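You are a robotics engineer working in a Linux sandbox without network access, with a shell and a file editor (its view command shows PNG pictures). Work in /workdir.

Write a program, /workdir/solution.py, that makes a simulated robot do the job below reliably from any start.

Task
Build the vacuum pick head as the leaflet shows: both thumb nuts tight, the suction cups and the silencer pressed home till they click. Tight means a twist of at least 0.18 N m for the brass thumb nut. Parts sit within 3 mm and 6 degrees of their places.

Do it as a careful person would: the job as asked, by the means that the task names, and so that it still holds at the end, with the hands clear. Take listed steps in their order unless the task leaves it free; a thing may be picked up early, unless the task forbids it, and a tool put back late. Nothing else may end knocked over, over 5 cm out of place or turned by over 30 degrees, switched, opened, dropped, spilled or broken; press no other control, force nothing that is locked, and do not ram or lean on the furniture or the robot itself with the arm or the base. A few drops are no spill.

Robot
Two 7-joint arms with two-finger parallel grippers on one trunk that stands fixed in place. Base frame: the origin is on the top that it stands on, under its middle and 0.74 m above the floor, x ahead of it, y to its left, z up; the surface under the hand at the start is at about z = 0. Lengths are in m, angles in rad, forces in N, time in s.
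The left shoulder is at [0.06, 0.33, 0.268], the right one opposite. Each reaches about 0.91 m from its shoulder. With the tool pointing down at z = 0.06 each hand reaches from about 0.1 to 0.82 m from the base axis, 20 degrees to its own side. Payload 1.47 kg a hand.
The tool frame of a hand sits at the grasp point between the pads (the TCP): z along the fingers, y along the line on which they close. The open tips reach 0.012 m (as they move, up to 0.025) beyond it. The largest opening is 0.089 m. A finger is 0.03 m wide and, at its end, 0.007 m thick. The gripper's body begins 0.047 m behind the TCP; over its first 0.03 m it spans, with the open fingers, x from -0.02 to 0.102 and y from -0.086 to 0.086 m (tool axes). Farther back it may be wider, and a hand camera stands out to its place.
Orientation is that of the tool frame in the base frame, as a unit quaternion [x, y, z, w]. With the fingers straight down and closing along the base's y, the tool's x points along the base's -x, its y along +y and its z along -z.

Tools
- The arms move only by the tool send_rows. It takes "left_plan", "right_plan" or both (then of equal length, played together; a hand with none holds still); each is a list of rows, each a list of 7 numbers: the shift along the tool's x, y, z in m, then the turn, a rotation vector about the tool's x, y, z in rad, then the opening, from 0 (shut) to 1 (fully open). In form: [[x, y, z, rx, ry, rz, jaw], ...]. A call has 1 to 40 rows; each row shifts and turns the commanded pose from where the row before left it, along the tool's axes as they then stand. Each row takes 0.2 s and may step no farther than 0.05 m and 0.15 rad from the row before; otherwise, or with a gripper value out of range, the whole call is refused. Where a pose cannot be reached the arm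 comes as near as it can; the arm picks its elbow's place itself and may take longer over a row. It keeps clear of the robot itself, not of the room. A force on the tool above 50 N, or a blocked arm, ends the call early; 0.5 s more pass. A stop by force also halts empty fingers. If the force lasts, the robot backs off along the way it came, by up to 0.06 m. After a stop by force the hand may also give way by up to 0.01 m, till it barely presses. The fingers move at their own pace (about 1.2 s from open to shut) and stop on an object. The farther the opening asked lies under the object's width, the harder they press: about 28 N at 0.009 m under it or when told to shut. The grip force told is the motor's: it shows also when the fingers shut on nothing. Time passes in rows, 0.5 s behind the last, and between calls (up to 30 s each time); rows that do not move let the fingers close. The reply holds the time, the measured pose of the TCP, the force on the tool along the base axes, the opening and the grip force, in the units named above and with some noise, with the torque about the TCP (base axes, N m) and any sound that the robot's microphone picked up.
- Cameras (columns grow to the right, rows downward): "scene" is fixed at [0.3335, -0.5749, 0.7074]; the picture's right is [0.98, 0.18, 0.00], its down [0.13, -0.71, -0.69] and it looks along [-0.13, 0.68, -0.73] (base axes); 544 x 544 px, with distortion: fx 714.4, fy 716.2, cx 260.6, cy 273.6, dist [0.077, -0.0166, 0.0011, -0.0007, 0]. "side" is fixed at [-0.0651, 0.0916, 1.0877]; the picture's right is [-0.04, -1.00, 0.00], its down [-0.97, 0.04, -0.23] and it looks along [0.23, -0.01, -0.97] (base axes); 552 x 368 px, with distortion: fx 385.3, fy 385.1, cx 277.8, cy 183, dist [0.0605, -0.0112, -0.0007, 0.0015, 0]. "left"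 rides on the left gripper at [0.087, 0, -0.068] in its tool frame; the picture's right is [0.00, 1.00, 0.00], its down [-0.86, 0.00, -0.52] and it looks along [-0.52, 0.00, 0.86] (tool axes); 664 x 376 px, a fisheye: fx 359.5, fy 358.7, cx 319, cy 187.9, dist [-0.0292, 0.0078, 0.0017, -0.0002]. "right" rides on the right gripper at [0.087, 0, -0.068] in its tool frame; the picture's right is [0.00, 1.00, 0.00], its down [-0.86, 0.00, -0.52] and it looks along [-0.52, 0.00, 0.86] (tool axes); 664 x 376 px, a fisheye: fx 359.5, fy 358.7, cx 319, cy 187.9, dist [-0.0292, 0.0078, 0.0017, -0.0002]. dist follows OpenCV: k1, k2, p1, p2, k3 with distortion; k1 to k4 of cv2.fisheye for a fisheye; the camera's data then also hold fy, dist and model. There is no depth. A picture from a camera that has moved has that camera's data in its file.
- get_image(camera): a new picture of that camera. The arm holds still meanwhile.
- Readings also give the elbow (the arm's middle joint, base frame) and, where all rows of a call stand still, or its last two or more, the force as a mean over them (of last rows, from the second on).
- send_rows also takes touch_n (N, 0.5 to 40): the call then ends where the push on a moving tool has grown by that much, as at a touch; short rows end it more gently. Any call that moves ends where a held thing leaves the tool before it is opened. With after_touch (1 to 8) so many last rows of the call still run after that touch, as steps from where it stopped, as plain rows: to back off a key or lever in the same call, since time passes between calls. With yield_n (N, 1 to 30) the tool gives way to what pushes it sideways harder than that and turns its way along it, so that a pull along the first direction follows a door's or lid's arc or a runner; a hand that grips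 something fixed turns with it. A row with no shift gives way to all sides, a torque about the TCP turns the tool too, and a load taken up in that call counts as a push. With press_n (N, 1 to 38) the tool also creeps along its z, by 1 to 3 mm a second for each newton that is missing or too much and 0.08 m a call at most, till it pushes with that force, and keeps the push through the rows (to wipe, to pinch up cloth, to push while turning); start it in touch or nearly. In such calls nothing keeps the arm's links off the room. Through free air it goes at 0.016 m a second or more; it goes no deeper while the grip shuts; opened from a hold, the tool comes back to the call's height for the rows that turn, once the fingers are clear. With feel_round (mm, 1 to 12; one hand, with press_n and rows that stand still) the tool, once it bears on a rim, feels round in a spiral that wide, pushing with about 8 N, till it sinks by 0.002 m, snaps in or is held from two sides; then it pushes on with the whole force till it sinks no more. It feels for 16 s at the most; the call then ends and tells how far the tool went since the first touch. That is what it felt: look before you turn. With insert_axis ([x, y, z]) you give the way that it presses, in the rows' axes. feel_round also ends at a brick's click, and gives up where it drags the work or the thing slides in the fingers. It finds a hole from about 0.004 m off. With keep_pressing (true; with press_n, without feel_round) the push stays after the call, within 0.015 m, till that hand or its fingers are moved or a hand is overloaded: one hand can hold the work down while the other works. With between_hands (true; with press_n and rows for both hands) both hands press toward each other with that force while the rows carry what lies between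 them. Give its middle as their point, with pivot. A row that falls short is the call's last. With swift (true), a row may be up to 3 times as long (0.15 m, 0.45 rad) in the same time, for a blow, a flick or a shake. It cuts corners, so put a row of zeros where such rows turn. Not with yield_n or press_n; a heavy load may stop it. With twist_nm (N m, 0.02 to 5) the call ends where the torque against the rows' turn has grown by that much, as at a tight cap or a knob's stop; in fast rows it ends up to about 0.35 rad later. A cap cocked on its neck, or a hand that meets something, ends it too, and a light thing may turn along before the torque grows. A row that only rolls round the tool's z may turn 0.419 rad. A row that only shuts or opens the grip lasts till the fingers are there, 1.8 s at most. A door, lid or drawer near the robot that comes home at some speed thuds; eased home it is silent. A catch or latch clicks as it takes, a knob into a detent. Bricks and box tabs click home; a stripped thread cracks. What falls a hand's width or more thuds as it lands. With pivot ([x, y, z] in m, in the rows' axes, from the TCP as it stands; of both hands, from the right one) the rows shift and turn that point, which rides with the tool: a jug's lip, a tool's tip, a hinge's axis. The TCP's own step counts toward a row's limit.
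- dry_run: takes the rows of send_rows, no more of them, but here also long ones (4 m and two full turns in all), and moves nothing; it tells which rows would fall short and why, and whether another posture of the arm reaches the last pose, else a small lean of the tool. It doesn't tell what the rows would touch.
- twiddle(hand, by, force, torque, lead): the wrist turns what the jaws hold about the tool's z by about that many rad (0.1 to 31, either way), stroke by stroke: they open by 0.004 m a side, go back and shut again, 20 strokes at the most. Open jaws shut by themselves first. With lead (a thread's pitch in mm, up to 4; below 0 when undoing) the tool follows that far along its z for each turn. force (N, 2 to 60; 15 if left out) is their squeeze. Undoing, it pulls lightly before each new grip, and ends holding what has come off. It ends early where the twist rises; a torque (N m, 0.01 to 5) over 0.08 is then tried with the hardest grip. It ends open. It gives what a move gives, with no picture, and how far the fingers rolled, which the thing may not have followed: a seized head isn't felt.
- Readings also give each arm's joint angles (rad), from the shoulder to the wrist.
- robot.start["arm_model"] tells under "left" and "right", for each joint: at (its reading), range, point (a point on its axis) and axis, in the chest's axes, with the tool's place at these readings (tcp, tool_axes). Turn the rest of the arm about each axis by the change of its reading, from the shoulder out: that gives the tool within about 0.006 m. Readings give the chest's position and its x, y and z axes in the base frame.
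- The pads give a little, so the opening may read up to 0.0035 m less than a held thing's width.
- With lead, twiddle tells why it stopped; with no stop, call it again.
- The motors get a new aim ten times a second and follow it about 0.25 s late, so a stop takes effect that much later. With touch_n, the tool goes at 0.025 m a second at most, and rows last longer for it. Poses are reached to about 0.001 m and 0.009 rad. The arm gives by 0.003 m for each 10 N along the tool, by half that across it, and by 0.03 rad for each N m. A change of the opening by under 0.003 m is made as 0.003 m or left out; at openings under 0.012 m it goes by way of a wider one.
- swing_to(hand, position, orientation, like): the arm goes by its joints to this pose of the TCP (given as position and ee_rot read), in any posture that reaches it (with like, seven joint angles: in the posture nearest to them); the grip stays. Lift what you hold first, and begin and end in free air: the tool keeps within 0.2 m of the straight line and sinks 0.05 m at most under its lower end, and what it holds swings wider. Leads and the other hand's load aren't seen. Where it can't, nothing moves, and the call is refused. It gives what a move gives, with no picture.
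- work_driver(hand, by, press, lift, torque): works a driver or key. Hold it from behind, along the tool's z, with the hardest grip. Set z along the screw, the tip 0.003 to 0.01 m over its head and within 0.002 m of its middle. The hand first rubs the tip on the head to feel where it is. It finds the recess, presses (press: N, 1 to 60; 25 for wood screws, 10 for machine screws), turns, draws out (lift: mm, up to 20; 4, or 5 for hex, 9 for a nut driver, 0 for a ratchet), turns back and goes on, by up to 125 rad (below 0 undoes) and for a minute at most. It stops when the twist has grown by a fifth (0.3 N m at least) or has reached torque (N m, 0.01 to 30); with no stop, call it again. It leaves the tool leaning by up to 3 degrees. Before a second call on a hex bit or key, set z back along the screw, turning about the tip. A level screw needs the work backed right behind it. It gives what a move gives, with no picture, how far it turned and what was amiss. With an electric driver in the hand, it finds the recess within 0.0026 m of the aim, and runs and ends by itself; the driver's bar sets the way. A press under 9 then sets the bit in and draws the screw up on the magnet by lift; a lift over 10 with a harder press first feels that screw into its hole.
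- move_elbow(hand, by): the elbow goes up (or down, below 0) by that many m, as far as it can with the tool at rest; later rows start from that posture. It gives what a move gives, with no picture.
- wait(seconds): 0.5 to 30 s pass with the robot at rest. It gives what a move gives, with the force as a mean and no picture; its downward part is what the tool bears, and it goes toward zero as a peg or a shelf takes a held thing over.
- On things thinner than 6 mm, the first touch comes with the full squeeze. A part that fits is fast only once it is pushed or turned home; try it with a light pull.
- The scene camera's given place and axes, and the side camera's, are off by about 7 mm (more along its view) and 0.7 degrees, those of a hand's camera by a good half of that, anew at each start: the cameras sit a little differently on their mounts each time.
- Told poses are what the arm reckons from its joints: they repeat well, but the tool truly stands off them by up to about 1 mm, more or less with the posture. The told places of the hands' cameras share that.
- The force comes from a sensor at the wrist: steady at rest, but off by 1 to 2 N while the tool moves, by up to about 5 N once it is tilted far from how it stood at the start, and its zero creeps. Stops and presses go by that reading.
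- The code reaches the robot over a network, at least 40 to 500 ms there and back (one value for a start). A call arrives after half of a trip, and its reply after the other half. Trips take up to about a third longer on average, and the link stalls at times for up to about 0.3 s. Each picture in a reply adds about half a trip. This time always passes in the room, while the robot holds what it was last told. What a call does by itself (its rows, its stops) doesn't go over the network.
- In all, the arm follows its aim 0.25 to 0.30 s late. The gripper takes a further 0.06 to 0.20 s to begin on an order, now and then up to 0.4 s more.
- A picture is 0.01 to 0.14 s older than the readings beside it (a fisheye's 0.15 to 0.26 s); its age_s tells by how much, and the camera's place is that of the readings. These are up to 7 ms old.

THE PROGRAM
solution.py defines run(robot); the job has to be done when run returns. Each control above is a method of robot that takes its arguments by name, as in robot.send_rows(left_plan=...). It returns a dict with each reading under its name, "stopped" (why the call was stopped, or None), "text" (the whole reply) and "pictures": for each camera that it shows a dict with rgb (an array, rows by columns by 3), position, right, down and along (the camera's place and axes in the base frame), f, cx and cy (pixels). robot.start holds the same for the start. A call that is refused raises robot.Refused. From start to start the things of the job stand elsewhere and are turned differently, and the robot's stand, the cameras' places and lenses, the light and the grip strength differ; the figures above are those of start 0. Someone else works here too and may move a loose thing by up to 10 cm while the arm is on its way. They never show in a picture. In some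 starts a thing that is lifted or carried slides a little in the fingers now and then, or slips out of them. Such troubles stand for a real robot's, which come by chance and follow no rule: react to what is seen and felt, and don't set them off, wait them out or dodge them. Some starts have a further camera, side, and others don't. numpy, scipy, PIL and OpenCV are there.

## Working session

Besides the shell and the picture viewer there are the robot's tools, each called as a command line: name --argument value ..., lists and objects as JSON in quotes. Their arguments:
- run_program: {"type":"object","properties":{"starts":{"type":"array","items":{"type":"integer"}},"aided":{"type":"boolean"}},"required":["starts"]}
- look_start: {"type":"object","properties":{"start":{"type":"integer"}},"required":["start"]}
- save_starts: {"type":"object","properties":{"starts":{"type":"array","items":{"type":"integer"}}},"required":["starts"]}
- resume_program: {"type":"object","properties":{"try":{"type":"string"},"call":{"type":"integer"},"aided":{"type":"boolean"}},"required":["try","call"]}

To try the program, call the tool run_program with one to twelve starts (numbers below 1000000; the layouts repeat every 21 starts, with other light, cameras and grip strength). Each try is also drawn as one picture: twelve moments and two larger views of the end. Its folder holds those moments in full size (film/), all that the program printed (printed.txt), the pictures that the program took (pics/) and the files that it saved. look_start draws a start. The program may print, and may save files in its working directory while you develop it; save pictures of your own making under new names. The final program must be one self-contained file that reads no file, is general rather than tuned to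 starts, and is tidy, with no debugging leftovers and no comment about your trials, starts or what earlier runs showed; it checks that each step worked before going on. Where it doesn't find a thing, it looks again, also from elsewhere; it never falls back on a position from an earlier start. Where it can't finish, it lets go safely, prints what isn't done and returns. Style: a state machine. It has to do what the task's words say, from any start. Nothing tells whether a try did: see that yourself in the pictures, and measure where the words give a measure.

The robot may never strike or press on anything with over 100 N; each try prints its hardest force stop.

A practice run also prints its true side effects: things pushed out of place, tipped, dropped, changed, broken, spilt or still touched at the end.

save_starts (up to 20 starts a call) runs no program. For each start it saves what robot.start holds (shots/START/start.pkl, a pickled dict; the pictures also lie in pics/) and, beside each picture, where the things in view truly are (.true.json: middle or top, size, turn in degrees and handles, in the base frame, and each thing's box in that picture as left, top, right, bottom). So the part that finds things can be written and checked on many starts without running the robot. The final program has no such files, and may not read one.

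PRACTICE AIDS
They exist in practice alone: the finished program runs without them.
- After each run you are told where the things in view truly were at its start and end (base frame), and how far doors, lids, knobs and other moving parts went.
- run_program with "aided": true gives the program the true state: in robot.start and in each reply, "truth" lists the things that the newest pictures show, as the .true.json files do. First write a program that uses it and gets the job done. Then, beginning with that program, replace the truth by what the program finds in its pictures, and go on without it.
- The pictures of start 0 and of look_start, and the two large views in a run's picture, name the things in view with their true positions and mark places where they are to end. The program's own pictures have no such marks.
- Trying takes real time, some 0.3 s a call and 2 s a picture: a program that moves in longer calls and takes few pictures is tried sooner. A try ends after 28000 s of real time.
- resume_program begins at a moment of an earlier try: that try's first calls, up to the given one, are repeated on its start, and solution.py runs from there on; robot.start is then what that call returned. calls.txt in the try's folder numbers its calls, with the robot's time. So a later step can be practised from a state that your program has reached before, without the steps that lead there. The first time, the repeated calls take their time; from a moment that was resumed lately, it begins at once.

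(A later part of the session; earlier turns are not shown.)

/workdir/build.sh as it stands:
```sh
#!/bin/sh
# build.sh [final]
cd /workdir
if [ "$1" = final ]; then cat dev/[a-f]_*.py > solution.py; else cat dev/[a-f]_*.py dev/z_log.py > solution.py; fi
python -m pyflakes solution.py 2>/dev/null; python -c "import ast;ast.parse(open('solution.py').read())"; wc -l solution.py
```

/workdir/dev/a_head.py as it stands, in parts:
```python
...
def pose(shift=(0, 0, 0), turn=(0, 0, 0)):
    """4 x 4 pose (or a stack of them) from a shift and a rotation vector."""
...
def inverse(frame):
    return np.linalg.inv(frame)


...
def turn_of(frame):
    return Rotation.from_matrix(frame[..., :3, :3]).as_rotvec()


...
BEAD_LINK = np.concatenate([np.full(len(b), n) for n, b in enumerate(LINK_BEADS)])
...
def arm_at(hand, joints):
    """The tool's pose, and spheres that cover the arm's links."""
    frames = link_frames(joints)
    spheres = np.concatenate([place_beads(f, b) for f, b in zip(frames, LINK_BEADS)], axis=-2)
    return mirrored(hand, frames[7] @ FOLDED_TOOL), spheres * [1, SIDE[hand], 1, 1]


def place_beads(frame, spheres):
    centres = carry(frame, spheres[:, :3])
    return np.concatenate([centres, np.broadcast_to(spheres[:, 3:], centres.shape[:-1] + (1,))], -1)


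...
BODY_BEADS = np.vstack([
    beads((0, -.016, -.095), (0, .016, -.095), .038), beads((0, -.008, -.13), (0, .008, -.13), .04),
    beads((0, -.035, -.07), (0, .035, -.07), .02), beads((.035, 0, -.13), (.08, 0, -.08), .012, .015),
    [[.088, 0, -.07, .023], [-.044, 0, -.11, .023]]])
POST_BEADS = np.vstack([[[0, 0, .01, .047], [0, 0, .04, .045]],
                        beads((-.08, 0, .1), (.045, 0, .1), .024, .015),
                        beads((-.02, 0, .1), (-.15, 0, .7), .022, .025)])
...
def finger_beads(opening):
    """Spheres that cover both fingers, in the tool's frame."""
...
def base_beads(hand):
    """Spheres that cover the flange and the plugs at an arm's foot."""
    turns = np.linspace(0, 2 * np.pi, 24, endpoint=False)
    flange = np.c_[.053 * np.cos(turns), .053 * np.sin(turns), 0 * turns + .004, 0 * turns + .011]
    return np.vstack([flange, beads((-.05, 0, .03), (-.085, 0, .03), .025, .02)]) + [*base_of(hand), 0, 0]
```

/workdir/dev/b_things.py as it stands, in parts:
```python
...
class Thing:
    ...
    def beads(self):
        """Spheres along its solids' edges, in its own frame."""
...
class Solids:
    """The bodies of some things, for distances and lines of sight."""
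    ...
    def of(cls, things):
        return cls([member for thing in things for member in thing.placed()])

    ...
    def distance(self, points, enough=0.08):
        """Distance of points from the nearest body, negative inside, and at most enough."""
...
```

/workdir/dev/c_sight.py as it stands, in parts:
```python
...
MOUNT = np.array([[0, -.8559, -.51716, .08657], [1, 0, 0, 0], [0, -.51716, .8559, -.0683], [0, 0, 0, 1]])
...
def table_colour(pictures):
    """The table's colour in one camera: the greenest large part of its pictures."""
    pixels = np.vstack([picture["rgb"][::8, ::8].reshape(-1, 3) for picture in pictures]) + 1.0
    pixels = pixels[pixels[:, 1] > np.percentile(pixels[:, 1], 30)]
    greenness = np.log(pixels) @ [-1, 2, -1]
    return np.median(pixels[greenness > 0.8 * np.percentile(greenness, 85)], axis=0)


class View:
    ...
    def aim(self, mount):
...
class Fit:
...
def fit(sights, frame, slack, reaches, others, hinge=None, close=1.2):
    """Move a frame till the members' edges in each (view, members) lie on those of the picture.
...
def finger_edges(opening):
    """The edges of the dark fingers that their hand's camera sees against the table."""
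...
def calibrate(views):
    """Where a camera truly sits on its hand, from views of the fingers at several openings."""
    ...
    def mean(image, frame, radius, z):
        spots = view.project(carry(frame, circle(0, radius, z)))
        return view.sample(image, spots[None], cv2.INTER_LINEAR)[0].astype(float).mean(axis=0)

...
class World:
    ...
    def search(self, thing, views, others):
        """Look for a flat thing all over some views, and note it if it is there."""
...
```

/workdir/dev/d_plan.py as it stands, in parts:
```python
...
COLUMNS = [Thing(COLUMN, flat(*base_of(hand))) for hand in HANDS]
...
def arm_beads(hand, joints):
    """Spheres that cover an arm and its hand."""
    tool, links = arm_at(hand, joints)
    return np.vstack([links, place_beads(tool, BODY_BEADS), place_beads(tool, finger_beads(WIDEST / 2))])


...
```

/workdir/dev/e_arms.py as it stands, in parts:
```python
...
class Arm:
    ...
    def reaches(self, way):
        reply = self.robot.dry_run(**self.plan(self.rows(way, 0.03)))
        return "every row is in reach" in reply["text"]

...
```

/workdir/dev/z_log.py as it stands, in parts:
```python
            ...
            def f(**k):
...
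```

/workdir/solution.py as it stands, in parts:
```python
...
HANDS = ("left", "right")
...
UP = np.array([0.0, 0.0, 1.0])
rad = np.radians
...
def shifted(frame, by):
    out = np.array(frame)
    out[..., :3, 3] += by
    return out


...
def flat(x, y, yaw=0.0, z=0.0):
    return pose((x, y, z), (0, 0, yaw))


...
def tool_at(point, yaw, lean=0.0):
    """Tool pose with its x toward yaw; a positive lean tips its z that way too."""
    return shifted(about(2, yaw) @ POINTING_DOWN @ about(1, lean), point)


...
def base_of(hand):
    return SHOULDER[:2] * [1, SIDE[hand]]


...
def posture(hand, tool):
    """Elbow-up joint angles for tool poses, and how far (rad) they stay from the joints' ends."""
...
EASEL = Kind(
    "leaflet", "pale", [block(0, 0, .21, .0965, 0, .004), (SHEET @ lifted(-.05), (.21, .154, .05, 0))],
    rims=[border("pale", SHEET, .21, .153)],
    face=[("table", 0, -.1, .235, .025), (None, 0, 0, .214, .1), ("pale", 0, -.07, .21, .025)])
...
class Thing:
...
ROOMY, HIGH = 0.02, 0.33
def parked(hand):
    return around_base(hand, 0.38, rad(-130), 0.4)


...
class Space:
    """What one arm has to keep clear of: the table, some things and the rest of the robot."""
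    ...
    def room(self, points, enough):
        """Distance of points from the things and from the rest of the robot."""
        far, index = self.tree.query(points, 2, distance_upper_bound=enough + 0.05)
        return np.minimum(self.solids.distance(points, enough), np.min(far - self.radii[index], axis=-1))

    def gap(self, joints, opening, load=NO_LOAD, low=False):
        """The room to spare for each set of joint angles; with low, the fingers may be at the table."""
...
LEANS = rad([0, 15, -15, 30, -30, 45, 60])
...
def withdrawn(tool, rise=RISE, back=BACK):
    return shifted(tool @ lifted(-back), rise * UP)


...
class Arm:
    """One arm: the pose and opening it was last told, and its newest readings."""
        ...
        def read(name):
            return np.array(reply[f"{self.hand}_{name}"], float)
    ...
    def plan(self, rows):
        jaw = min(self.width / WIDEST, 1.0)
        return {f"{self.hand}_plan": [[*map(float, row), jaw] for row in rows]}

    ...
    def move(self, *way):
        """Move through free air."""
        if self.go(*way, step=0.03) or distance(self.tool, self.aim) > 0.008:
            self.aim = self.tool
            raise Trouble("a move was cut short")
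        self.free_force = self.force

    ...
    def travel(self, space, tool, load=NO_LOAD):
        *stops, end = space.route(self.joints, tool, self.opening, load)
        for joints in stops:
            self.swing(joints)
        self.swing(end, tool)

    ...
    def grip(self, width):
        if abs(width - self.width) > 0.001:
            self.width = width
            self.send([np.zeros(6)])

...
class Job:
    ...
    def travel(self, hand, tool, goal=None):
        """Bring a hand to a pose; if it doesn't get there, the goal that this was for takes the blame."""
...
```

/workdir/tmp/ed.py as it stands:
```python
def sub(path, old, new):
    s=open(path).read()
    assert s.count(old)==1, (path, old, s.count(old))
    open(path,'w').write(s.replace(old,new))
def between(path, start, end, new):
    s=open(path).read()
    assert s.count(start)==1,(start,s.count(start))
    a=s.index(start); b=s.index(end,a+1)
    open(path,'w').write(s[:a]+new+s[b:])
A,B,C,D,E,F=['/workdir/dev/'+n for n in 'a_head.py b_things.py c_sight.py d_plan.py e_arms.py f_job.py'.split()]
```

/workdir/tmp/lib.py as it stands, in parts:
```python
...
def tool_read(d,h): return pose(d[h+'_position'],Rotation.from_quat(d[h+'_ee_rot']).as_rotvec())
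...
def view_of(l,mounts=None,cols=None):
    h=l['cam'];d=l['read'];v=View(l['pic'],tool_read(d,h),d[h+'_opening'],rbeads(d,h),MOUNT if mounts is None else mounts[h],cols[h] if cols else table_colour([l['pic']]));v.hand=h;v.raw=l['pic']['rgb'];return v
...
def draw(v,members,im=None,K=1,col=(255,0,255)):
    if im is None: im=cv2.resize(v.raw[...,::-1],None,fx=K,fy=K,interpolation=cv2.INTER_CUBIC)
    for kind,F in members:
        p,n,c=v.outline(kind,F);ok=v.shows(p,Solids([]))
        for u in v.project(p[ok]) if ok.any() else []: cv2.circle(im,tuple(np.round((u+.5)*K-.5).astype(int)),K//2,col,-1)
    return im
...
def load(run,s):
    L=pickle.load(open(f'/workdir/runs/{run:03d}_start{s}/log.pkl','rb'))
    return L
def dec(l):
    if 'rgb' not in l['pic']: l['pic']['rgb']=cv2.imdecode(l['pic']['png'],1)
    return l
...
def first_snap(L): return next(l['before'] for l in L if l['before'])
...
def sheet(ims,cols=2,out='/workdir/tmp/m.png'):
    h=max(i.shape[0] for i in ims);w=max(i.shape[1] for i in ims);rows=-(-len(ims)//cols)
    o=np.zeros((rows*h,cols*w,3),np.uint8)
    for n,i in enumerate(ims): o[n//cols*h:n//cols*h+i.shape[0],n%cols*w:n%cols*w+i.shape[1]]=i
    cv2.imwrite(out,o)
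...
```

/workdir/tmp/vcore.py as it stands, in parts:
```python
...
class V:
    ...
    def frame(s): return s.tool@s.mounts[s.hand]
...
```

```bash
cd /workdir; sed -n 330,600p dev/c_sight.py; cd tmp; export OMP_NUM_THREADS=1; cat > t62.py <<'E'
from lib import *
L=load(23,145)
ims=[]
for k in (0,4,8):
    ls=[dec(l) for l in L[k:k+4]];h=ls[0]['cam'];tint=table_colour([l['pic'] for l in ls]);print(h,tint)
    vs=[view_of(l,None,{h:tint}) for l in ls]
    sights=[]
    for view in vs:
        view=copy.copy(view);view.tool=np.eye(4);view.aim(MOUNT);view.cover[:]=np.inf
        sights.append((view,[(finger_edges(view.opening),np.eye(4))]))
    starts=[pose(shift) for shift in itertools.product((-.004,0,.004),repeat=3)]
    fs=[fit(sights,start,[.005]*3+[0]*3,(12,6,3),Solids([]),MOUNT) for start in starts]
    rough=max(fs,key=lambda f:f.quality)
    found=fit(sights,rough.frame,[.005]*3+[.01]*3,(4,2,2),Solids([]),MOUNT)
    print(k,rough.quality,found.quality,np.round(found.frame[:3,3]*1e3,1),np.round(np.degrees(turn_of(found.frame)),2))
    if k<8:
      for (v,m),l in zip(sights,ls):
        im=draw(v,[(m[0][0],found.frame)],K=1);ims.append(im[150:])
sheet(ims,2)
E
python t62.py
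```

```text
def filled(mask, filling):
    """A mask with the bays and holes of its blobs closed, as far as they are of a filling."""
    hulls = np.zeros_like(mask)
    for outline in cv2.findContours(mask, cv2.RETR_EXTERNAL, cv2.CHAIN_APPROX_SIMPLE)[0]:
        hull = cv2.convexHull(outline)
        if cv2.contourArea(outline) > 0.4 * cv2.contourArea(hull):
            cv2.fillConvexPoly(hulls, hull, 1)
    return mask | (hulls & filling)


def round_guesses(view, kind, spot, coloured, plain, members):
    """The standing and the lying part of a kind that best cover the coloured pixels at a spot and spare the plain ones.

    They are on the table or on a member. Each comes as its score, itself and the shares of both that it covers.
    """
    ray, solids = view.rays(spot), Solids(members)
    reach = int(0.026 * view.focal[0] / np.linalg.norm(view.on_level(ray, 0.02) - view.eye)) + 3
    window = spot + np.dstack(np.meshgrid(*[np.arange(-2 * reach, 2 * reach + 1)] * 2))
    depth = np.minimum(solids.depth(view.eye, view.rays(window)), view.sample(view.cover, window))
    signs = view.sample(coloured, window) - np.float32(view.sample(plain, window))
    yellow = view.sample(view.masks["yellow"], spot + reach * np.linspace(0, 0.2, 5)[:, None, None] * COMPASS).mean()
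    supports = [(0.0, None)] + [(frame[2, 3] + kind.top, Solids([(kind, frame)])) for kind, frame in members]
    best = [(0.0, None, 0.0, 1.0)] * 2
    for level, support in supports:
        if support and (level > 0.045 or support.distance(view.on_level(ray, level + 0.01)) > 0.025):
            continue
        shown = signs * (depth > np.linalg.norm(view.on_level(ray, level + 0.012) - view.eye) - 0.004)
        for quarters, yaw in ATTITUDES:
            place = about(2, yaw) @ resting(kind, quarters)
            cloud = carry(place, kind.knobs[0][1])
            centre = cloud.mean(axis=0)
            inner = view.stencil(cloud - centre + view.on_level(ray, level + centre[2]),
                                 spot - reach, (2 * reach + 1,) * 2)
            near, wide = cv2.dilate(inner, disc(1)), cv2.dilate(inner, disc(3))
            scores = (cv2.matchTemplate(np.maximum(shown, 0), np.float32(0.5 * inner + near - 0.5 * wide), cv2.TM_CCORR)
                      + cv2.matchTemplate(np.minimum(shown, 0), np.float32(inner), cv2.TM_CCORR))
            _, score, _, (column, row) = cv2.minMaxLoc(scores)
            score *= (1 - quarters * (0.2 if kind is NUT else 0.07)) * (0.96 if support else 1.0)
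            score *= 1 - 0.6 * abs(yellow - (kind is SILENCER))
            foot = view.on_level(view.rays(spot + [column - reach, row - reach]), level + centre[2]) - centre
            thing = Thing(kind, shifted(place, foot))
            if (score > best[quarters][0] and solids.distance(thing.middle) > 0.003
                    and (not support or support.distance(foot) < 0.002)):
                covered = shown[row:row + 2 * reach + 1, column:column + 2 * reach + 1][inner > 0]
                best[quarters] = (score, thing, np.mean(covered > 0), np.mean(covered < 0))
    return best


def round_parts(view, colour, mask, members):
    """The loose round parts that show in a colour's mask, besides the known members."""
    known = cv2.dilate(knob_stencil(view, members, colour), disc(2))
    plain = 1 - cv2.dilate(view.masks["gold"] | view.masks["blue"] | mask, disc(1))
    coloured, found = mask * (1 - known), []
    untried = cv2.morphologyEx(coloured, cv2.MORPH_CLOSE, disc(1))
    for _ in range(14):
        _, thickness, _, spot = cv2.minMaxLoc(cv2.distanceTransform(untried, cv2.DIST_L2, 3))
        if thickness < 2.5:
            break
        cv2.circle(untried, spot, int(2 * thickness), 0, -1)
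        guesses = [guess for kind in ROUND_KINDS[colour]
                   for guess in round_guesses(view, kind, np.array(spot, float), coloured, plain, members)]
        best, worth = None, 0.55 * max(guess[0] for guess in guesses)
        for score, thing, covered, bare in guesses:
            if covered < 0.35 or bare > 0.25 * covered or score < worth:
                continue
            thing.frame = turned_over(view, thing) if looks_reversed(view, thing) else thing.frame
            edges = fit([(view, thing.members())], thing.frame, (.003, .003, 0, 0, 0, .3 * attitude(thing)), (4, 2),
                        Solids(members), stance(thing), close=1.5)
            thing.frame, thing.fresh = edges.frame, True
            thing.seen_from = np.linalg.norm(thing.middle - view.eye) / min(covered + bare + 0.15, 1.0) ** 2
            if edges.quality > 0.3 and score * (1 + edges.quality) / 2 > worth:
                best, worth = thing, score * (1 + edges.quality) / 2
        if best:
            found.append(best)
            members = members + best.placed()
            used = cv2.dilate(knob_stencil(view, best.placed(), colour), disc(2)) > 0
            coloured[used] = untried[used] = 0
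    return found


def turned_over(view, thing):
    """A round part's frame if its ends are the other way about, with the same outline in a view."""
    middle = thing.kind.knobs[0][1][:, 2]
    middle = (middle.min() + middle.max()) / 2
    turned = Thing(thing.kind, thing.frame @ lifted(middle) @ about(0, np.pi) @ lifted(-middle))
    ray = thing.middle - view.eye
    return shifted(turned.frame, ray * (thing.middle[2] - turned.middle[2]) / min(ray[2], -0.02))


def looks_reversed(view, thing):
    """Whether a near view shows a cup's socket, a nut's washer or a silencer's stem at the other end."""
    def mean(image, frame, radius, z):
        spots = view.project(carry(frame, circle(0, radius, z)))
        return view.sample(image, spots[None], cv2.INTER_LINEAR)[0].astype(float).mean(axis=0)

    kind, frames = thing.kind, (thing.frame, turned_over(view, thing))
    facing = unit(view.eye - thing.middle) @ thing.frame[:3, 2]
    if np.linalg.norm(thing.middle - view.eye) > (0.4 if kind is NUT else 0.3):
        return False
    if kind is NUT and attitude(thing) == 1:
        here, there = (mean(view.masks["grey"], frame, .007, .002) for frame in frames)
        return there > here + 0.1
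    if kind is SILENCER or abs(facing) < 0.4:
        here, there = (mean(view.masks["table"], frame, .002, .005) for frame in frames)
        return kind is SILENCER and attitude(thing) == 1 and here > there + 0.3
    foot_first = frames[int(facing > 0)]
    if not view.shows(carry(foot_first, circle(0, .005, 0)), Solids([])).all():
        return False
    if kind is CUP:
        shade = mean(view.rgb, foot_first, .001, 0)[2] / mean(view.rgb, foot_first, .005, 0)[2]
        return shade < 0.7 if facing > 0 else shade > 0.9
    washer, wheel = (np.log(mean(view.rgb, foot_first, *ring) + 0.05) @ (1, 0, -1) for ring in ((.006, 0), (.011, .005)))
    return washer < 0.4 * wheel if facing > 0 else washer > 0.7 * wheel


# ------------------------------------------------------------ what is known

class World:
    """Where the table and the things on it were last seen."""

    def __init__(self, views):
        self.things, self.lost_at = [], {}
        shares, _ = from_above(views, 0.0, Solids([]), ["table"])
        green = ndimage.binary_opening(shares["table"] > 0.6, iterations=3)
        labels, _ = ndimage.label(green)
        sizes = np.bincount(labels[green])
        self.edges = ConvexHull(GRID[green & (sizes[labels] > 0.15 * sizes.max())]).equations
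        self.missing = [Thing(kind, np.eye(4)) for kind in FLAT_KINDS]
        for thing in list(self.missing):
            self.search(thing, views, Solids.of(self.things))
        for view in views:
            self.note_round_parts(view, [])

    def of_kind(self, *kinds):
        return [thing for thing in self.things if thing.kind in kinds]

    def without(self, *things):
        return [thing for thing in self.things if thing not in things]

    def loose(self, *besides):
        """The parts other than the manifold."""
        return [thing for thing in self.without(*besides) if thing.kind in PARTS[1:]]

    def inland(self, points):
        """How far points lie inside the table's edges."""
        return -np.max(points[..., :2] @ self.edges[:, :2].T + self.edges[:, 2], axis=-1)

    def lose(self, thing):
        """Note that a thing is not where its frame says."""
        self.things, self.lost_at[thing.kind] = self.without(thing), thing.middle * [1, 1, 0]
        if not thing.kind.round:
            self.missing.append(thing)

    def note(self, thing, frame, distance):
        thing.frame, thing.seen_from, thing.fresh = frame, distance, True
        self.things = self.without(thing) + [thing]
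        self.missing = [other for other in self.missing if other is not thing]

    def look(self, view, held, seat=None):
        """Bring all this up to date with a view; held is a list of what the hand carries.

        The part on the seat that is being worked on is measured too: a flat one by itself,
        before it can mislead the manifold's fit, and a round one by that fit.
        """
        for thing in self.things:
            thing.fresh = False
        if seat and not seat.kind.round:
            self.check_seat(view, seat)
        for thing in self.of_kind(*FLAT_KINDS):
            self.track(thing, view, Solids.of(self.without(thing) + held))
        for thing in list(self.missing):
            self.search(thing, [view], Solids.of(self.things + held))
        if seat and seat.kind.round:
            self.check_seat(view, seat)
        self.note_round_parts(view, held)

    def track(self, thing, view, others):
        """Fit a flat thing where it was; if it has been moved, look for it all over the view."""
        spheres = place_beads(thing.frame, thing.beads())
        skin = spheres[:, :3] + spheres[:, 3:] * UP
        skin, far = skin[view.shows(skin, others)], np.linalg.norm(thing.middle - view.eye)
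        if len(skin) < 0.08 * len(spheres) or far > 0.5:
            return
        found = fit_flat(thing, thing.frame, [view], others, (10, 6, 3, 2))
        if found.quality < 0.7 and far < 0.3:
            found = max([found] + [fit_flat(thing, thing.frame @ flat(*step), [view], others, (7, 3, 2))
                                   for step in 0.006 * COMPASS[::3]], key=lambda found: found.quality)
        if found.quality > 0.6 and found.count > 4:
            if far < max(0.3, thing.seen_from) or distance(found.frame, thing.frame) > 0.012 * far:
                self.note(thing, found.frame, far)
        elif len(skin) < 0.25 * len(spheres):
            return
        elif view.sample(view.masks["table"], view.project(skin)[None]).mean() > 0.6:
            self.lose(thing)
        elif far < 0.3:
            self.search(thing, [view], others)

    def search(self, thing, views, others):
        """Look for a flat thing all over some views, and note it if it is there."""
        fits = [fit_flat(thing, frame, views, others, (12, 8, 4, 3))
                for frame in likely_places(thing, views, others)]
        fits = [found for found in fits if found.shown > 0.2 and others.distance(
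            carry(found.frame, (0, 0, thing.kind.top)), 0.01) > -0.001 and self.inland(found.frame[:3, 3]) > -0.2]
        best = max(fits, key=lambda found: found.quality, default=None)
        if best and best.quality > 0.55:
            self.note(thing, best.frame, 2 * min(np.linalg.norm(best.frame[:3, 3] - view.eye) for view in views))

    def note_round_parts(self, view, held):
        """Keep the round parts that are hidden here or known better, and find all others anew."""
        solids = Solids.of([thing for thing in self.things if not thing.kind.round] + held)
        ground, depth = view.on_level(view.coarse_rays, 0.012), solids.depth(view.eye, view.coarse_rays)
        far = np.linalg.norm(ground - view.eye, axis=-1)
        area, open_table = (cv2.resize(np.uint8(cells), view.size, interpolation=cv2.INTER_NEAREST) for cells in (
            (self.inland(ground) > -0.015) & (far < 0.7) & (depth > 0.7 * far),
            ndimage.binary_erosion(np.isinf(depth), iterations=2, border_value=1)))
        glare = view.masks["glare"] * open_table * np.isinf(view.cover)
        masks = {"gold": filled(view.masks["gold"] | glare, 1 - view.masks["table"]), "blue": view.masks["blue"]}
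        doubtful = []
        for thing in self.of_kind(NUT, SILENCER, CUP):
            far = np.linalg.norm(thing.middle - view.eye)
            skin = carry(thing.frame, thing.kind.knobs[0][1])
            if far < 0.65 and view.shows(skin + 0.012 * unit(view.eye - skin), solids).mean() > 0.8:
                inside = knob_stencil(view, thing.placed(), thing.kind.colour) > 0
                if masks[thing.kind.colour][inside].mean() < 0.3 or view.masks["table"][inside].mean() > 0.3:
                    self.lose(thing)
                elif far < max(1.2 * thing.seen_from, 0.3):
                    self.things.remove(thing)
                    doubtful.append(thing)
        for colour, mask in masks.items():
            members = [member for thing in self.things + held for member in thing.placed()]
            sight = view.behind("blue") if colour == "gold" else view
            found = round_parts(sight, colour, mask * area, members)
            for old in (thing for thing in doubtful if thing.kind.colour == colour):
                rivals = [new for new in found if new.fresh and np.linalg.norm(old.middle - new.middle) < 0.025]
                if all(new.seen_from > max(1.2 * old.seen_from, 0.3) for new in rivals):
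                    found = [new for new in found if new not in rivals] + [old]
                for new in rivals:
                    if new.kind is old.kind and np.linalg.norm(old.middle - new.middle) < 0.009 \
                            and new.frame[:3, 2] @ old.frame[:3, 2] < -0.7:
                        new.frame = turned_over(view, new)
            for thing in found:
                if thing.fresh and looks_reversed(sight, thing):
                    thing.frame = turned_over(view, thing)
            self.things += found

    def check_seat(self, view, seat):
        """Measure how the part on a seat stands, or strike it off if it is not there."""
        manifold = next((thing for thing in self.things if seat in thing.fitted), None)
        if not manifold or np.linalg.norm(carry(manifold.frame, seat.place[:3, 3]) - view.eye) > 0.25:
            return
        kind, before = seat.kind, manifold.fitted.pop(seat)
        places, slack = [before, seat.place], (.001, .001, .005, 0, 0, 0)
        if not kind.round:
            places += [lifted(rise) @ seat.place @ about(1, side * rise / 0.097)
                       for rise in (0.005, 0.011) for side in (1, -1)]
            slack = (.004, .004, .005, 0, .03, .02)
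        found = max((fit([(view, [(kind, np.eye(4))])], manifold.frame @ place, slack, (10, 5, 3, 2),
                         Solids.of(self.things)) for place in places), key=lambda found: found.quality)
        place = inverse(manifold.frame) @ found.frame
        if found.shown < 0.2 or (kind.round and not manifold.fresh):
            manifold.fitted[seat] = before
        elif found.quality > 0.4 and np.hypot(place[0, 3] - seat.x, place[1, 3]) < (0.003 if kind.round else 0.008):
            manifold.fitted[seat] = lifted(place[2, 3], seat.x) @ about(1, -np.arcsin(place[2, 0]))
        elif not kind.round:
            self.things.append(Thing(kind, found.frame))
right [ 90. 122. 100.]
0 0.26458262645244757 0.25469929840522254 [ 3.6 -1.  -6.1] [-0.2  -0.03  0.08]
right [ 94. 127. 104.]
4 0.25769795208050417 0.2415721535732773 [ 2.5 -1.2 -4.8] [ 0.09 -0.05  0.2 ]
right [ 93. 126. 103.]
8 0.4028558467189429 0.9077614997429148 [  8.9   0.9 -10.7] [-0.24 -0.14  0.2 ]
```

View /workdir/tmp/m.png

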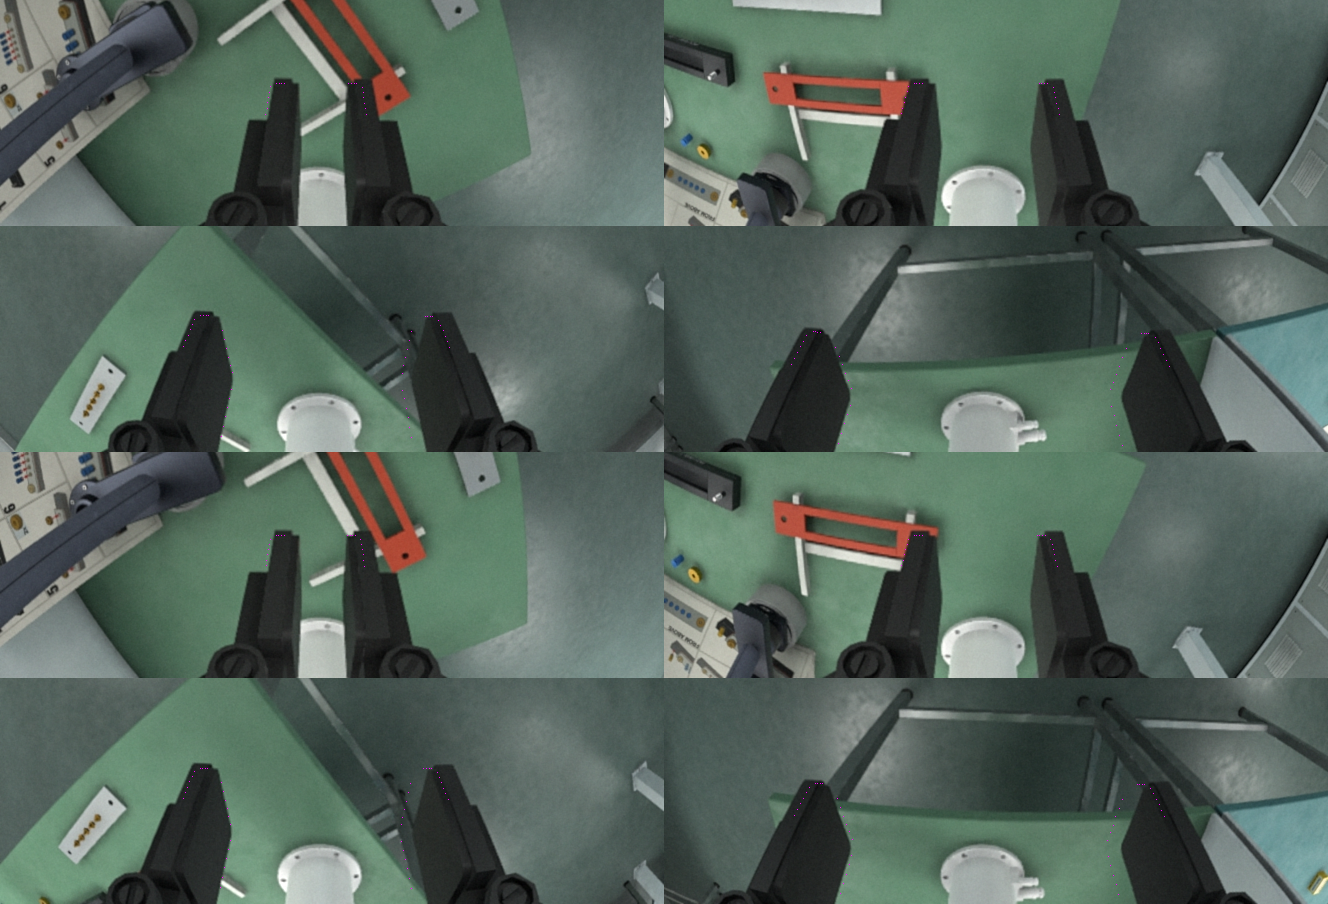

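```bash
cd /workdir/tmp; export OMP_NUM_THREADS=1; cat > t63.py <<'E'
from lib import *
out=[]
for f in sorted(glob.glob('/workdir/runs/0*/log.pkl')):
    run=int(f.split('/')[-2][:3])
    if run not in (11,12,16,18,23): continue
    L=pickle.load(open(f,'rb'))
    try: sn=first_snap(L)
    except StopIteration: continue
    for h,m in sn['mounts'].items():
        d=inverse(MOUNT)@m;out.append(np.r_[d[:3,3]*1e3,np.degrees(turn_of(d))])
out=np.array(out);print(len(out),out.mean(0).round(1),out.std(0).round(2),np.abs(out).max(0).round(1))
E
python t63.py
```

```text
98 [ 0.4 -0.1  1.1 -0.   0.1  0.1] [2.57 2.67 4.93 0.14 0.18 0.24] [ 7.1  6.6 13.7  0.4  0.5  0.6]
```

```bash
cd /workdir/tmp; export OMP_NUM_THREADS=1; python - <<'E'
from ed import *
between(C,"    starts = [pose(shift) for shift in itertools.product((-.004, 0, .004), repeat=3)]","    if found.quality < 0.5:",
'''    shifts = np.array(list(itertools.product(range(-2, 3), repeat=3))) * (.004, .004, .007) @ MOUNT[:3, :3].T
    rough = sorted((fit(sights, pose(shift), [.005] * 3 + [0] * 3, (12, 6, 3), Solids([]), MOUNT) for shift in shifts),
                   key=lambda found: found.quality)
    found = max((fit(sights, start.frame, [.005] * 3 + [.01] * 3, (4, 2, 2), Solids([]), MOUNT) for start in rough[-4:]),
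                key=lambda found: found.quality)
''')
E
cat > t64.py <<'E'
from lib import *
import lib
oldfit=lib.fit
for f in sorted(glob.glob('/workdir/runs/0*/log.pkl')):
    run=int(f.split('/')[-2][:3])
    if run not in (18,23): continue
    L=pickle.load(open(f,'rb'));sn=first_snap(L);o=[]
    for k in (0,4):
        ls=[dec(l) for l in L[k:k+4]];h=ls[0]['cam'];tint=table_colour([l['pic'] for l in ls])
        q=[]
        def spy(*a,**kw):
            r=oldfit(*a,**kw);q.append(r.quality);return r
        lib.fit=spy
        t=time.time();m=calibrate([view_of(l,None,{h:tint}) for l in ls]);d=inverse(sn['mounts'][h])@m
        o.append(f"{h[0]} q{max(q[-4:]):.2f} d{np.linalg.norm(d[:3,3])*1e3:.2f} a{np.degrees(np.linalg.norm(turn_of(d))):.2f} t{time.time()-t:.1f}")
    print(f[-22:-8],o)
E
python t64.py
```

```text
s/018_start105 ['l q0.97 d0.01 a0.01 t1.7', 'r q0.99 d0.01 a0.00 t1.7']
s/018_start106 ['l q0.94 d0.01 a0.00 t1.7', 'r q0.94 d0.01 a0.00 t1.7']
s/018_start107 ['r q0.99 d0.00 a0.00 t1.7', 'l q0.89 d0.01 a0.00 t1.7']
s/018_start108 ['r q0.97 d0.01 a0.01 t1.7', 'l q0.97 d0.01 a0.00 t1.7']
s/018_start109 ['l q0.91 d0.00 a0.00 t1.7', 'r q0.95 d0.01 a0.00 t1.7']
s/018_start113 ['r q0.98 d0.01 a0.00 t1.7', 'l q0.99 d0.00 a0.00 t1.7']
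s/018_start114 ['r q0.96 d0.00 a0.00 t1.7', 'l q0.95 d0.00 a0.00 t1.7']
s/018_start116 ['r q0.99 d0.00 a0.00 t1.8', 'l q0.92 d0.00 a0.00 t1.8']
s/018_start118 ['l q0.99 d0.00 a0.00 t1.8', 'r q0.91 d0.01 a0.00 t1.7']
s/018_start121 ['l q0.97 d0.01 a0.01 t1.7', 'r q0.92 d0.00 a0.00 t1.8']
s/018_start122 ['r q0.99 d0.01 a0.00 t1.7', 'l q0.95 d0.00 a0.00 t1.7']
s/018_start124 ['r q0.94 d0.01 a0.00 t1.7', 'l q0.94 d0.01 a0.01 t1.7']
s/023_start131 ['r q0.94 d0.01 a0.01 t1.7', 'l q0.89 d0.00 a0.00 t1.7']
s/023_start132 ['l q0.96 d0.02 a0.01 t1.8', 'r q0.91 d0.00 a0.00 t1.7']
s/023_start133 ['l q0.94 d0.00 a0.00 t1.7', 'r q0.93 d0.01 a0.01 t1.7']
s/023_start135 ['r q0.88 d0.01 a0.01 t1.7', 'l q0.82 d0.01 a0.00 t1.7']
s/023_start136 ['r q0.89 d0.00 a0.00 t1.7', 'l q0.93 d0.01 a0.00 t1.6']
s/023_start138 ['r q0.85 d0.00 a0.00 t1.6', 'l q0.90 d0.01 a0.00 t1.6']
s/023_start140 ['l q0.96 d0.01 a0.00 t1.6', 'r q0.87 d0.01 a0.00 t1.7']
s/023_start141 ['l q0.86 d0.00 a0.00 t1.6', 'r q0.99 d0.00 a0.00 t1.7']
s/023_start143 ['r q0.99 d0.00 a0.00 t1.7', 'l q0.86 d0.00 a0.00 t1.7']
s/023_start144 ['r q0.99 d0.00 a0.00 t1.7', 'l q0.87 d0.00 a0.00 t1.7']
s/023_start145 ['r q0.96 d0.75 a0.37 t1.7', 'r q0.97 d0.30 a0.07 t1.7']
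s/023_start146 ['r q0.98 d0.01 a0.00 t1.7', 'l q0.96 d0.01 a0.00 t1.7']
```

```bash
cd /workdir; cat > dev/x_post.py <<'E'


import pickle
def run(robot):
    rng=np.random.default_rng(1);arms={h:Arm(robot,h) for h in HANDS};out=[]
    things=[Thing(EASEL,flat(.515,.168,rad(-89)))]
    for a in arms.values(): a.move(shifted(a.aim,max(HIGH-a.aim[2,3],.001)*UP))
    arm,other=arms['left'],arms['right']
    other.travel(Space('right',things,arm.joints),parked('right'))
    space=Space('left',things,other.joints);probes=[]
    while len(probes)<260:
        c,r=[((0,0),(.04,.12)),((0,0),(.04,.12)),(base_of('left'),(.07,.16)),(base_of('right'),(.07,.14))][len(probes)%4]
        a=rng.uniform(-np.pi,np.pi);w=rng.choice([.031,.044,.064])
        goal=tool_at(np.r_[c+rng.uniform(*r)*np.array([np.cos(a),np.sin(a)]),rng.uniform(.025,.04)],rng.uniform(0,7),rng.choice(LEANS))
        hover=withdrawn(goal,.045,.05)
        if hover[2,3]<.095: continue
        way=np.array([hover,withdrawn(goal,0,.05),goal]);q,room=posture('left',way)
        if room.min()<=0: continue
        g=space.gap(q,w,low=True)
        if g[0]>.006 and g[1]>0.002 and -.02<g[2]<.004: probes.append((q[0],w,way))
    probes.sort(key=lambda p:(round(p[0][0]*2),p[0][6]))
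    for q,w,way in probes:
        try:
            arm.travel(space,way[0]);arm.grip(w)
        except Exception as x:
            print('x',x,end=' ');continue
        rows=arm.rows(list(way[1:]),.003)
        t=robot.dry_run(**arm.plan(rows))['text']
        T=[arm.aim]
        for r in rows: T.append(T[-1]@pose(r[:3],r[3:]))
        out.append(dict(q=arm.joints,w=w,T=np.array(T),text=t))
    pickle.dump(out,open('probe.pkl','wb'));print(len(out))
E
cat dev/[a-f]_*.py dev/x_post.py > solution.py; python - <<'E'
exec(open('solution.py').read())
class R:
    start={f'{h}_{k}':v for h in HANDS for k,v in (('position',parked(h)[:3,3]),('ee_rot',Rotation.from_matrix(parked(h)[:3,:3]).as_quat()),('joint angles',posture(h,parked(h))[0]),('opening',.08),('force',[0,0,0]),('wrist_torque',[0,0,0]))}
    def dry_run(s,**k):
        assert len(k['left_plan'])<=40; return {'text':''}
Arm.move=lambda *a:None
def tr(s,sp,t): s.aim=t
Arm.travel=tr;Arm.grip=lambda *a:None
import time,os;os.chdir('tmp');t=time.time();run(R());print(time.time()-t)
E
```

```text
260
15.496654510498047
```

run_program --starts '[146]' --aided true

```text
start 146: the program ran to its end; ended at 1163 s after 849 calls; force stops 0; side effects: none; picture: runs/024_start146/film.png
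truly, at the start (base frame, m): sintered filter middle [0.022, 0.106, 0.007], turned 147.0 degrees; hard gasket middle [0.121, 0.598, 0.016], turned -103.0 degrees; cup plate middle [0.205, 0.616, 0.024], turned 72.0 degrees; brass thumb nut middle [0.113, -0.19, 0.008], turned 50.0 degrees; brass thumb nut middle [0.211, -0.242, 0.008], turned -116.0 degrees; suction cup middle [0.158, -0.006, 0.012], turned -26.0 degrees; suction cup middle [0.293, 0.236, 0.012], turned 40.0 degrees; suction cup middle [0.329, 0.048, 0.012], turned -47.0 degrees; suction cup middle [0.057, 0.074, 0.025], turned 161.0 degrees; suction cup middle [0.261, 0.077, 0.028], turned -10.0 degrees; plug-in silencer middle [0.062, -0.072, 0.02], turned 146.0 degrees; pick head leaflet middle [0.515, 0.168, 0.133], turned -89.0 degrees; peg board middle [0.269, -0.021, 0.011], turned -92.0 degrees; plate rest middle [0.164, 0.588, 0.007], turned -103.0 degrees; vacuum manifold middle [0.16, 0.234, 0.024], turned -90.0 degrees
truly, at the end (base frame, m): sintered filter middle [0.022, 0.106, 0.007], turned 147.0 degrees; hard gasket middle [0.121, 0.598, 0.016], turned -103.0 degrees; cup plate middle [0.205, 0.616, 0.024], turned 72.0 degrees; brass thumb nut middle [0.113, -0.19, 0.008], turned 50.0 degrees; brass thumb nut middle [0.211, -0.242, 0.008], turned -116.0 degrees; suction cup middle [0.158, -0.006, 0.012], turned -26.0 degrees; suction cup middle [0.293, 0.236, 0.012], turned 40.0 degrees; suction cup middle [0.329, 0.048, 0.012], turned -47.0 degrees; suction cup middle [0.057, 0.074, 0.025], turned 161.0 degrees; suction cup middle [0.261, 0.077, 0.028], turned -10.0 degrees; plug-in silencer middle [0.062, -0.072, 0.02], turned 146.0 degrees; vacuum manifold middle [0.16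, 0.234, 0.024], turned -90.0 degrees; peg board middle [0.269, -0.021, 0.011], turned -92.0 degrees
x a swing was refused x there is no free way for the arm x there is no free way for the arm x there is no free way for the arm x there is no free way for the arm x there is no free way for the arm x there is no free way for the arm 253
```

```bash
cd /workdir; ./build.sh; cd tmp; export OMP_NUM_THREADS=1; cat > t65.py <<'E'
from lib import *
import re,collections
P=pickle.load(open('/workdir/runs/024_start146/probe.pkl','rb'))
sp=Space('left',[],posture('right',parked('right'))[0])
def gaps(T,w):
    q,_=posture('left',T[None]);tools,links=arm_at('left',q);tools=T[None]
    mine={'fing':place_beads(tools,finger_beads(w)),'body':place_beads(tools,BODY_BEADS[:-2]),'cam':place_beads(tools,BODY_BEADS[-2:-1]),'back':place_beads(tools,BODY_BEADS[-1:]),**{f'L{n}':links[:,BEAD_LINK==n] for n in range(4,7)}}
    n1=len(beads((-.08, 0, .1), (.045, 0, .1), .024, .015))
    theirs={'foot':POST_BEADS[None,:2],'brkt':POST_BEADS[None,2:2+n1],'pole':POST_BEADS[None,2+n1:],'baseL':base_beads('left')[None],'baseR':base_beads('right')[None],'own0':links[:,BEAD_LINK==0],'own1':links[:,BEAD_LINK==1],'own2':links[:,BEAD_LINK==2],'oth':arm_beads('right',posture('right',parked('right'))[0])[None]}
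    out={}
    for a,A in mine.items():
        for b,B in theirs.items():
            if a=='L4' and b=='own2': continue
            out[a+'/'+b]=round(1e3*(np.linalg.norm(A[:,:,None,:3]-B[:,None,:,:3],axis=-1)-A[:,:,None,3]-B[:,None,:,3]).min())
        A=A[0];out[a+'/col']=round(1e3*(Solids.of(COLUMNS).distance(A[:,:3],.2)-A[:,3]).min())
    return dict(sorted(out.items(),key=lambda x:x[1])[:3]),round(1e3*sp.gap(q,w,low=True)[0])
if __name__=='__main__':
  ok=[];bad=[]
  for p in P:
    m=re.search(r'\(row (\d+): ([^;]+); short by ([\d.]+)',p['text'])
    if not m: ok.append(gaps(p['T'][-1],p['w']));continue
    n=int(m.group(1));g,G=gaps(p['T'][n-1],p['w']);bad.append((G,g,m.group(2)[-22:],n,np.round(p['T'][n-1][:3,3]*1e3).tolist(),round(np.degrees(np.arcsin(p['T'][0][2,0])))))
  print(len(ok),len(bad))
  for b in sorted(bad,key=lambda b:-b[0])[:45]: print(*b)
  c=collections.defaultdict(list)
  for g,G in ok:
    k,v=next(iter(g.items()));c[k].append(v)
  for k,v in c.items(): print('ok',k,sorted(v)[:14])
E
python t65.py
```

```text
2312 solution.py
251 2
17 {'fing/brkt': 21, 'fing/foot': 32, 'L5/own2': 47}  meet the robot's body 10 [56.0, 74.0, 89.0] -30
6 {'fing/col': 7, 'fing/own0': 37, 'body/col': 52}  meet the robot's body 9 [-2.0, 423.0, 103.0] -30
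ok fing/baseL [-11, -11, -9, -8, -3, -2, -2, -1, 6, 6, 7]
ok fing/col [-17, -17, -17, -15, -15, -13, -13, -12, -11, -11, -10, -10, -10, -10]
ok cam/col [-11, -8, -2, 2, 3, 4, 7, 10, 10, 11, 11, 11, 20]
ok fing/foot [-16, -15, -15, -13, -11, -11, -10, -10, -9, -9, -9, -8, -8, -8]
ok cam/brkt [-4, -2, -2, 1, 3, 3, 3, 3, 4, 6, 8, 9, 9, 9]
ok fing/brkt [-7, -7, -6, -1, -1, 3, 6, 7, 12, 12, 13, 13, 16, 16]
ok body/brkt [-3, -3, -3, 4, 5, 5, 8, 9, 11, 13, 14, 14, 15]
ok L5/pole [6, 7, 10, 11, 15, 17, 20]
ok back/brkt [4, 8, 9, 14]
ok back/col [11, 12]
ok cam/pole [-3, 0, 3, 13]
```

```bash
cd /workdir/tmp; export OMP_NUM_THREADS=1; python - <<'E'
from t65 import *
c=collections.Counter(re.sub(r'[\d.]+','#',p['text'])[:150] for p in P)
for k,v in c.most_common(12): print(v,k)
for p in P:
    if 'every row' not in p['text']: print(p['text'][:300]);break
L=load(23,146)
for tcp,h in (((0.0767,0.0327,0.0289),'left'),):
    T=shifted(tool_read(L[16]['read'],'left'),0);T[:3,3]=tcp
    print(gaps(T,.038),gaps(withdrawn(T,0,.016),.038),np.round(T,2))
E
```

```text
251 every row is in reach
1 left hand would fall short: row #, #, #, #, #, #, # (row #: the arm would meet the robot's body; short by # m and # rad; no clear posture reaches the 
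1 left hand would fall short: row #, #, #, #, #, # (row #: the arm would meet the robot's body; short by # m and # rad; no clear posture reaches the las
left hand would fall short: row 9, 10, 11, 12, 13, 14, 15 (row 9: the arm would meet the robot's body; short by 0.003 m and 0.0 rad; no clear posture reaches the last pose from here)
({'fing/foot': 5, 'cam/brkt': 18, 'fing/brkt': 24}, 1) ({'fing/foot': 12, 'fing/brkt': 28, 'cam/brkt': 30}, 8) [[-0.42  0.53 -0.73  0.08]
 [ 0.27  0.85  0.46  0.03]
 [ 0.87 -0.   -0.5   0.03]
 [ 0.    0.    0.    1.  ]]
```

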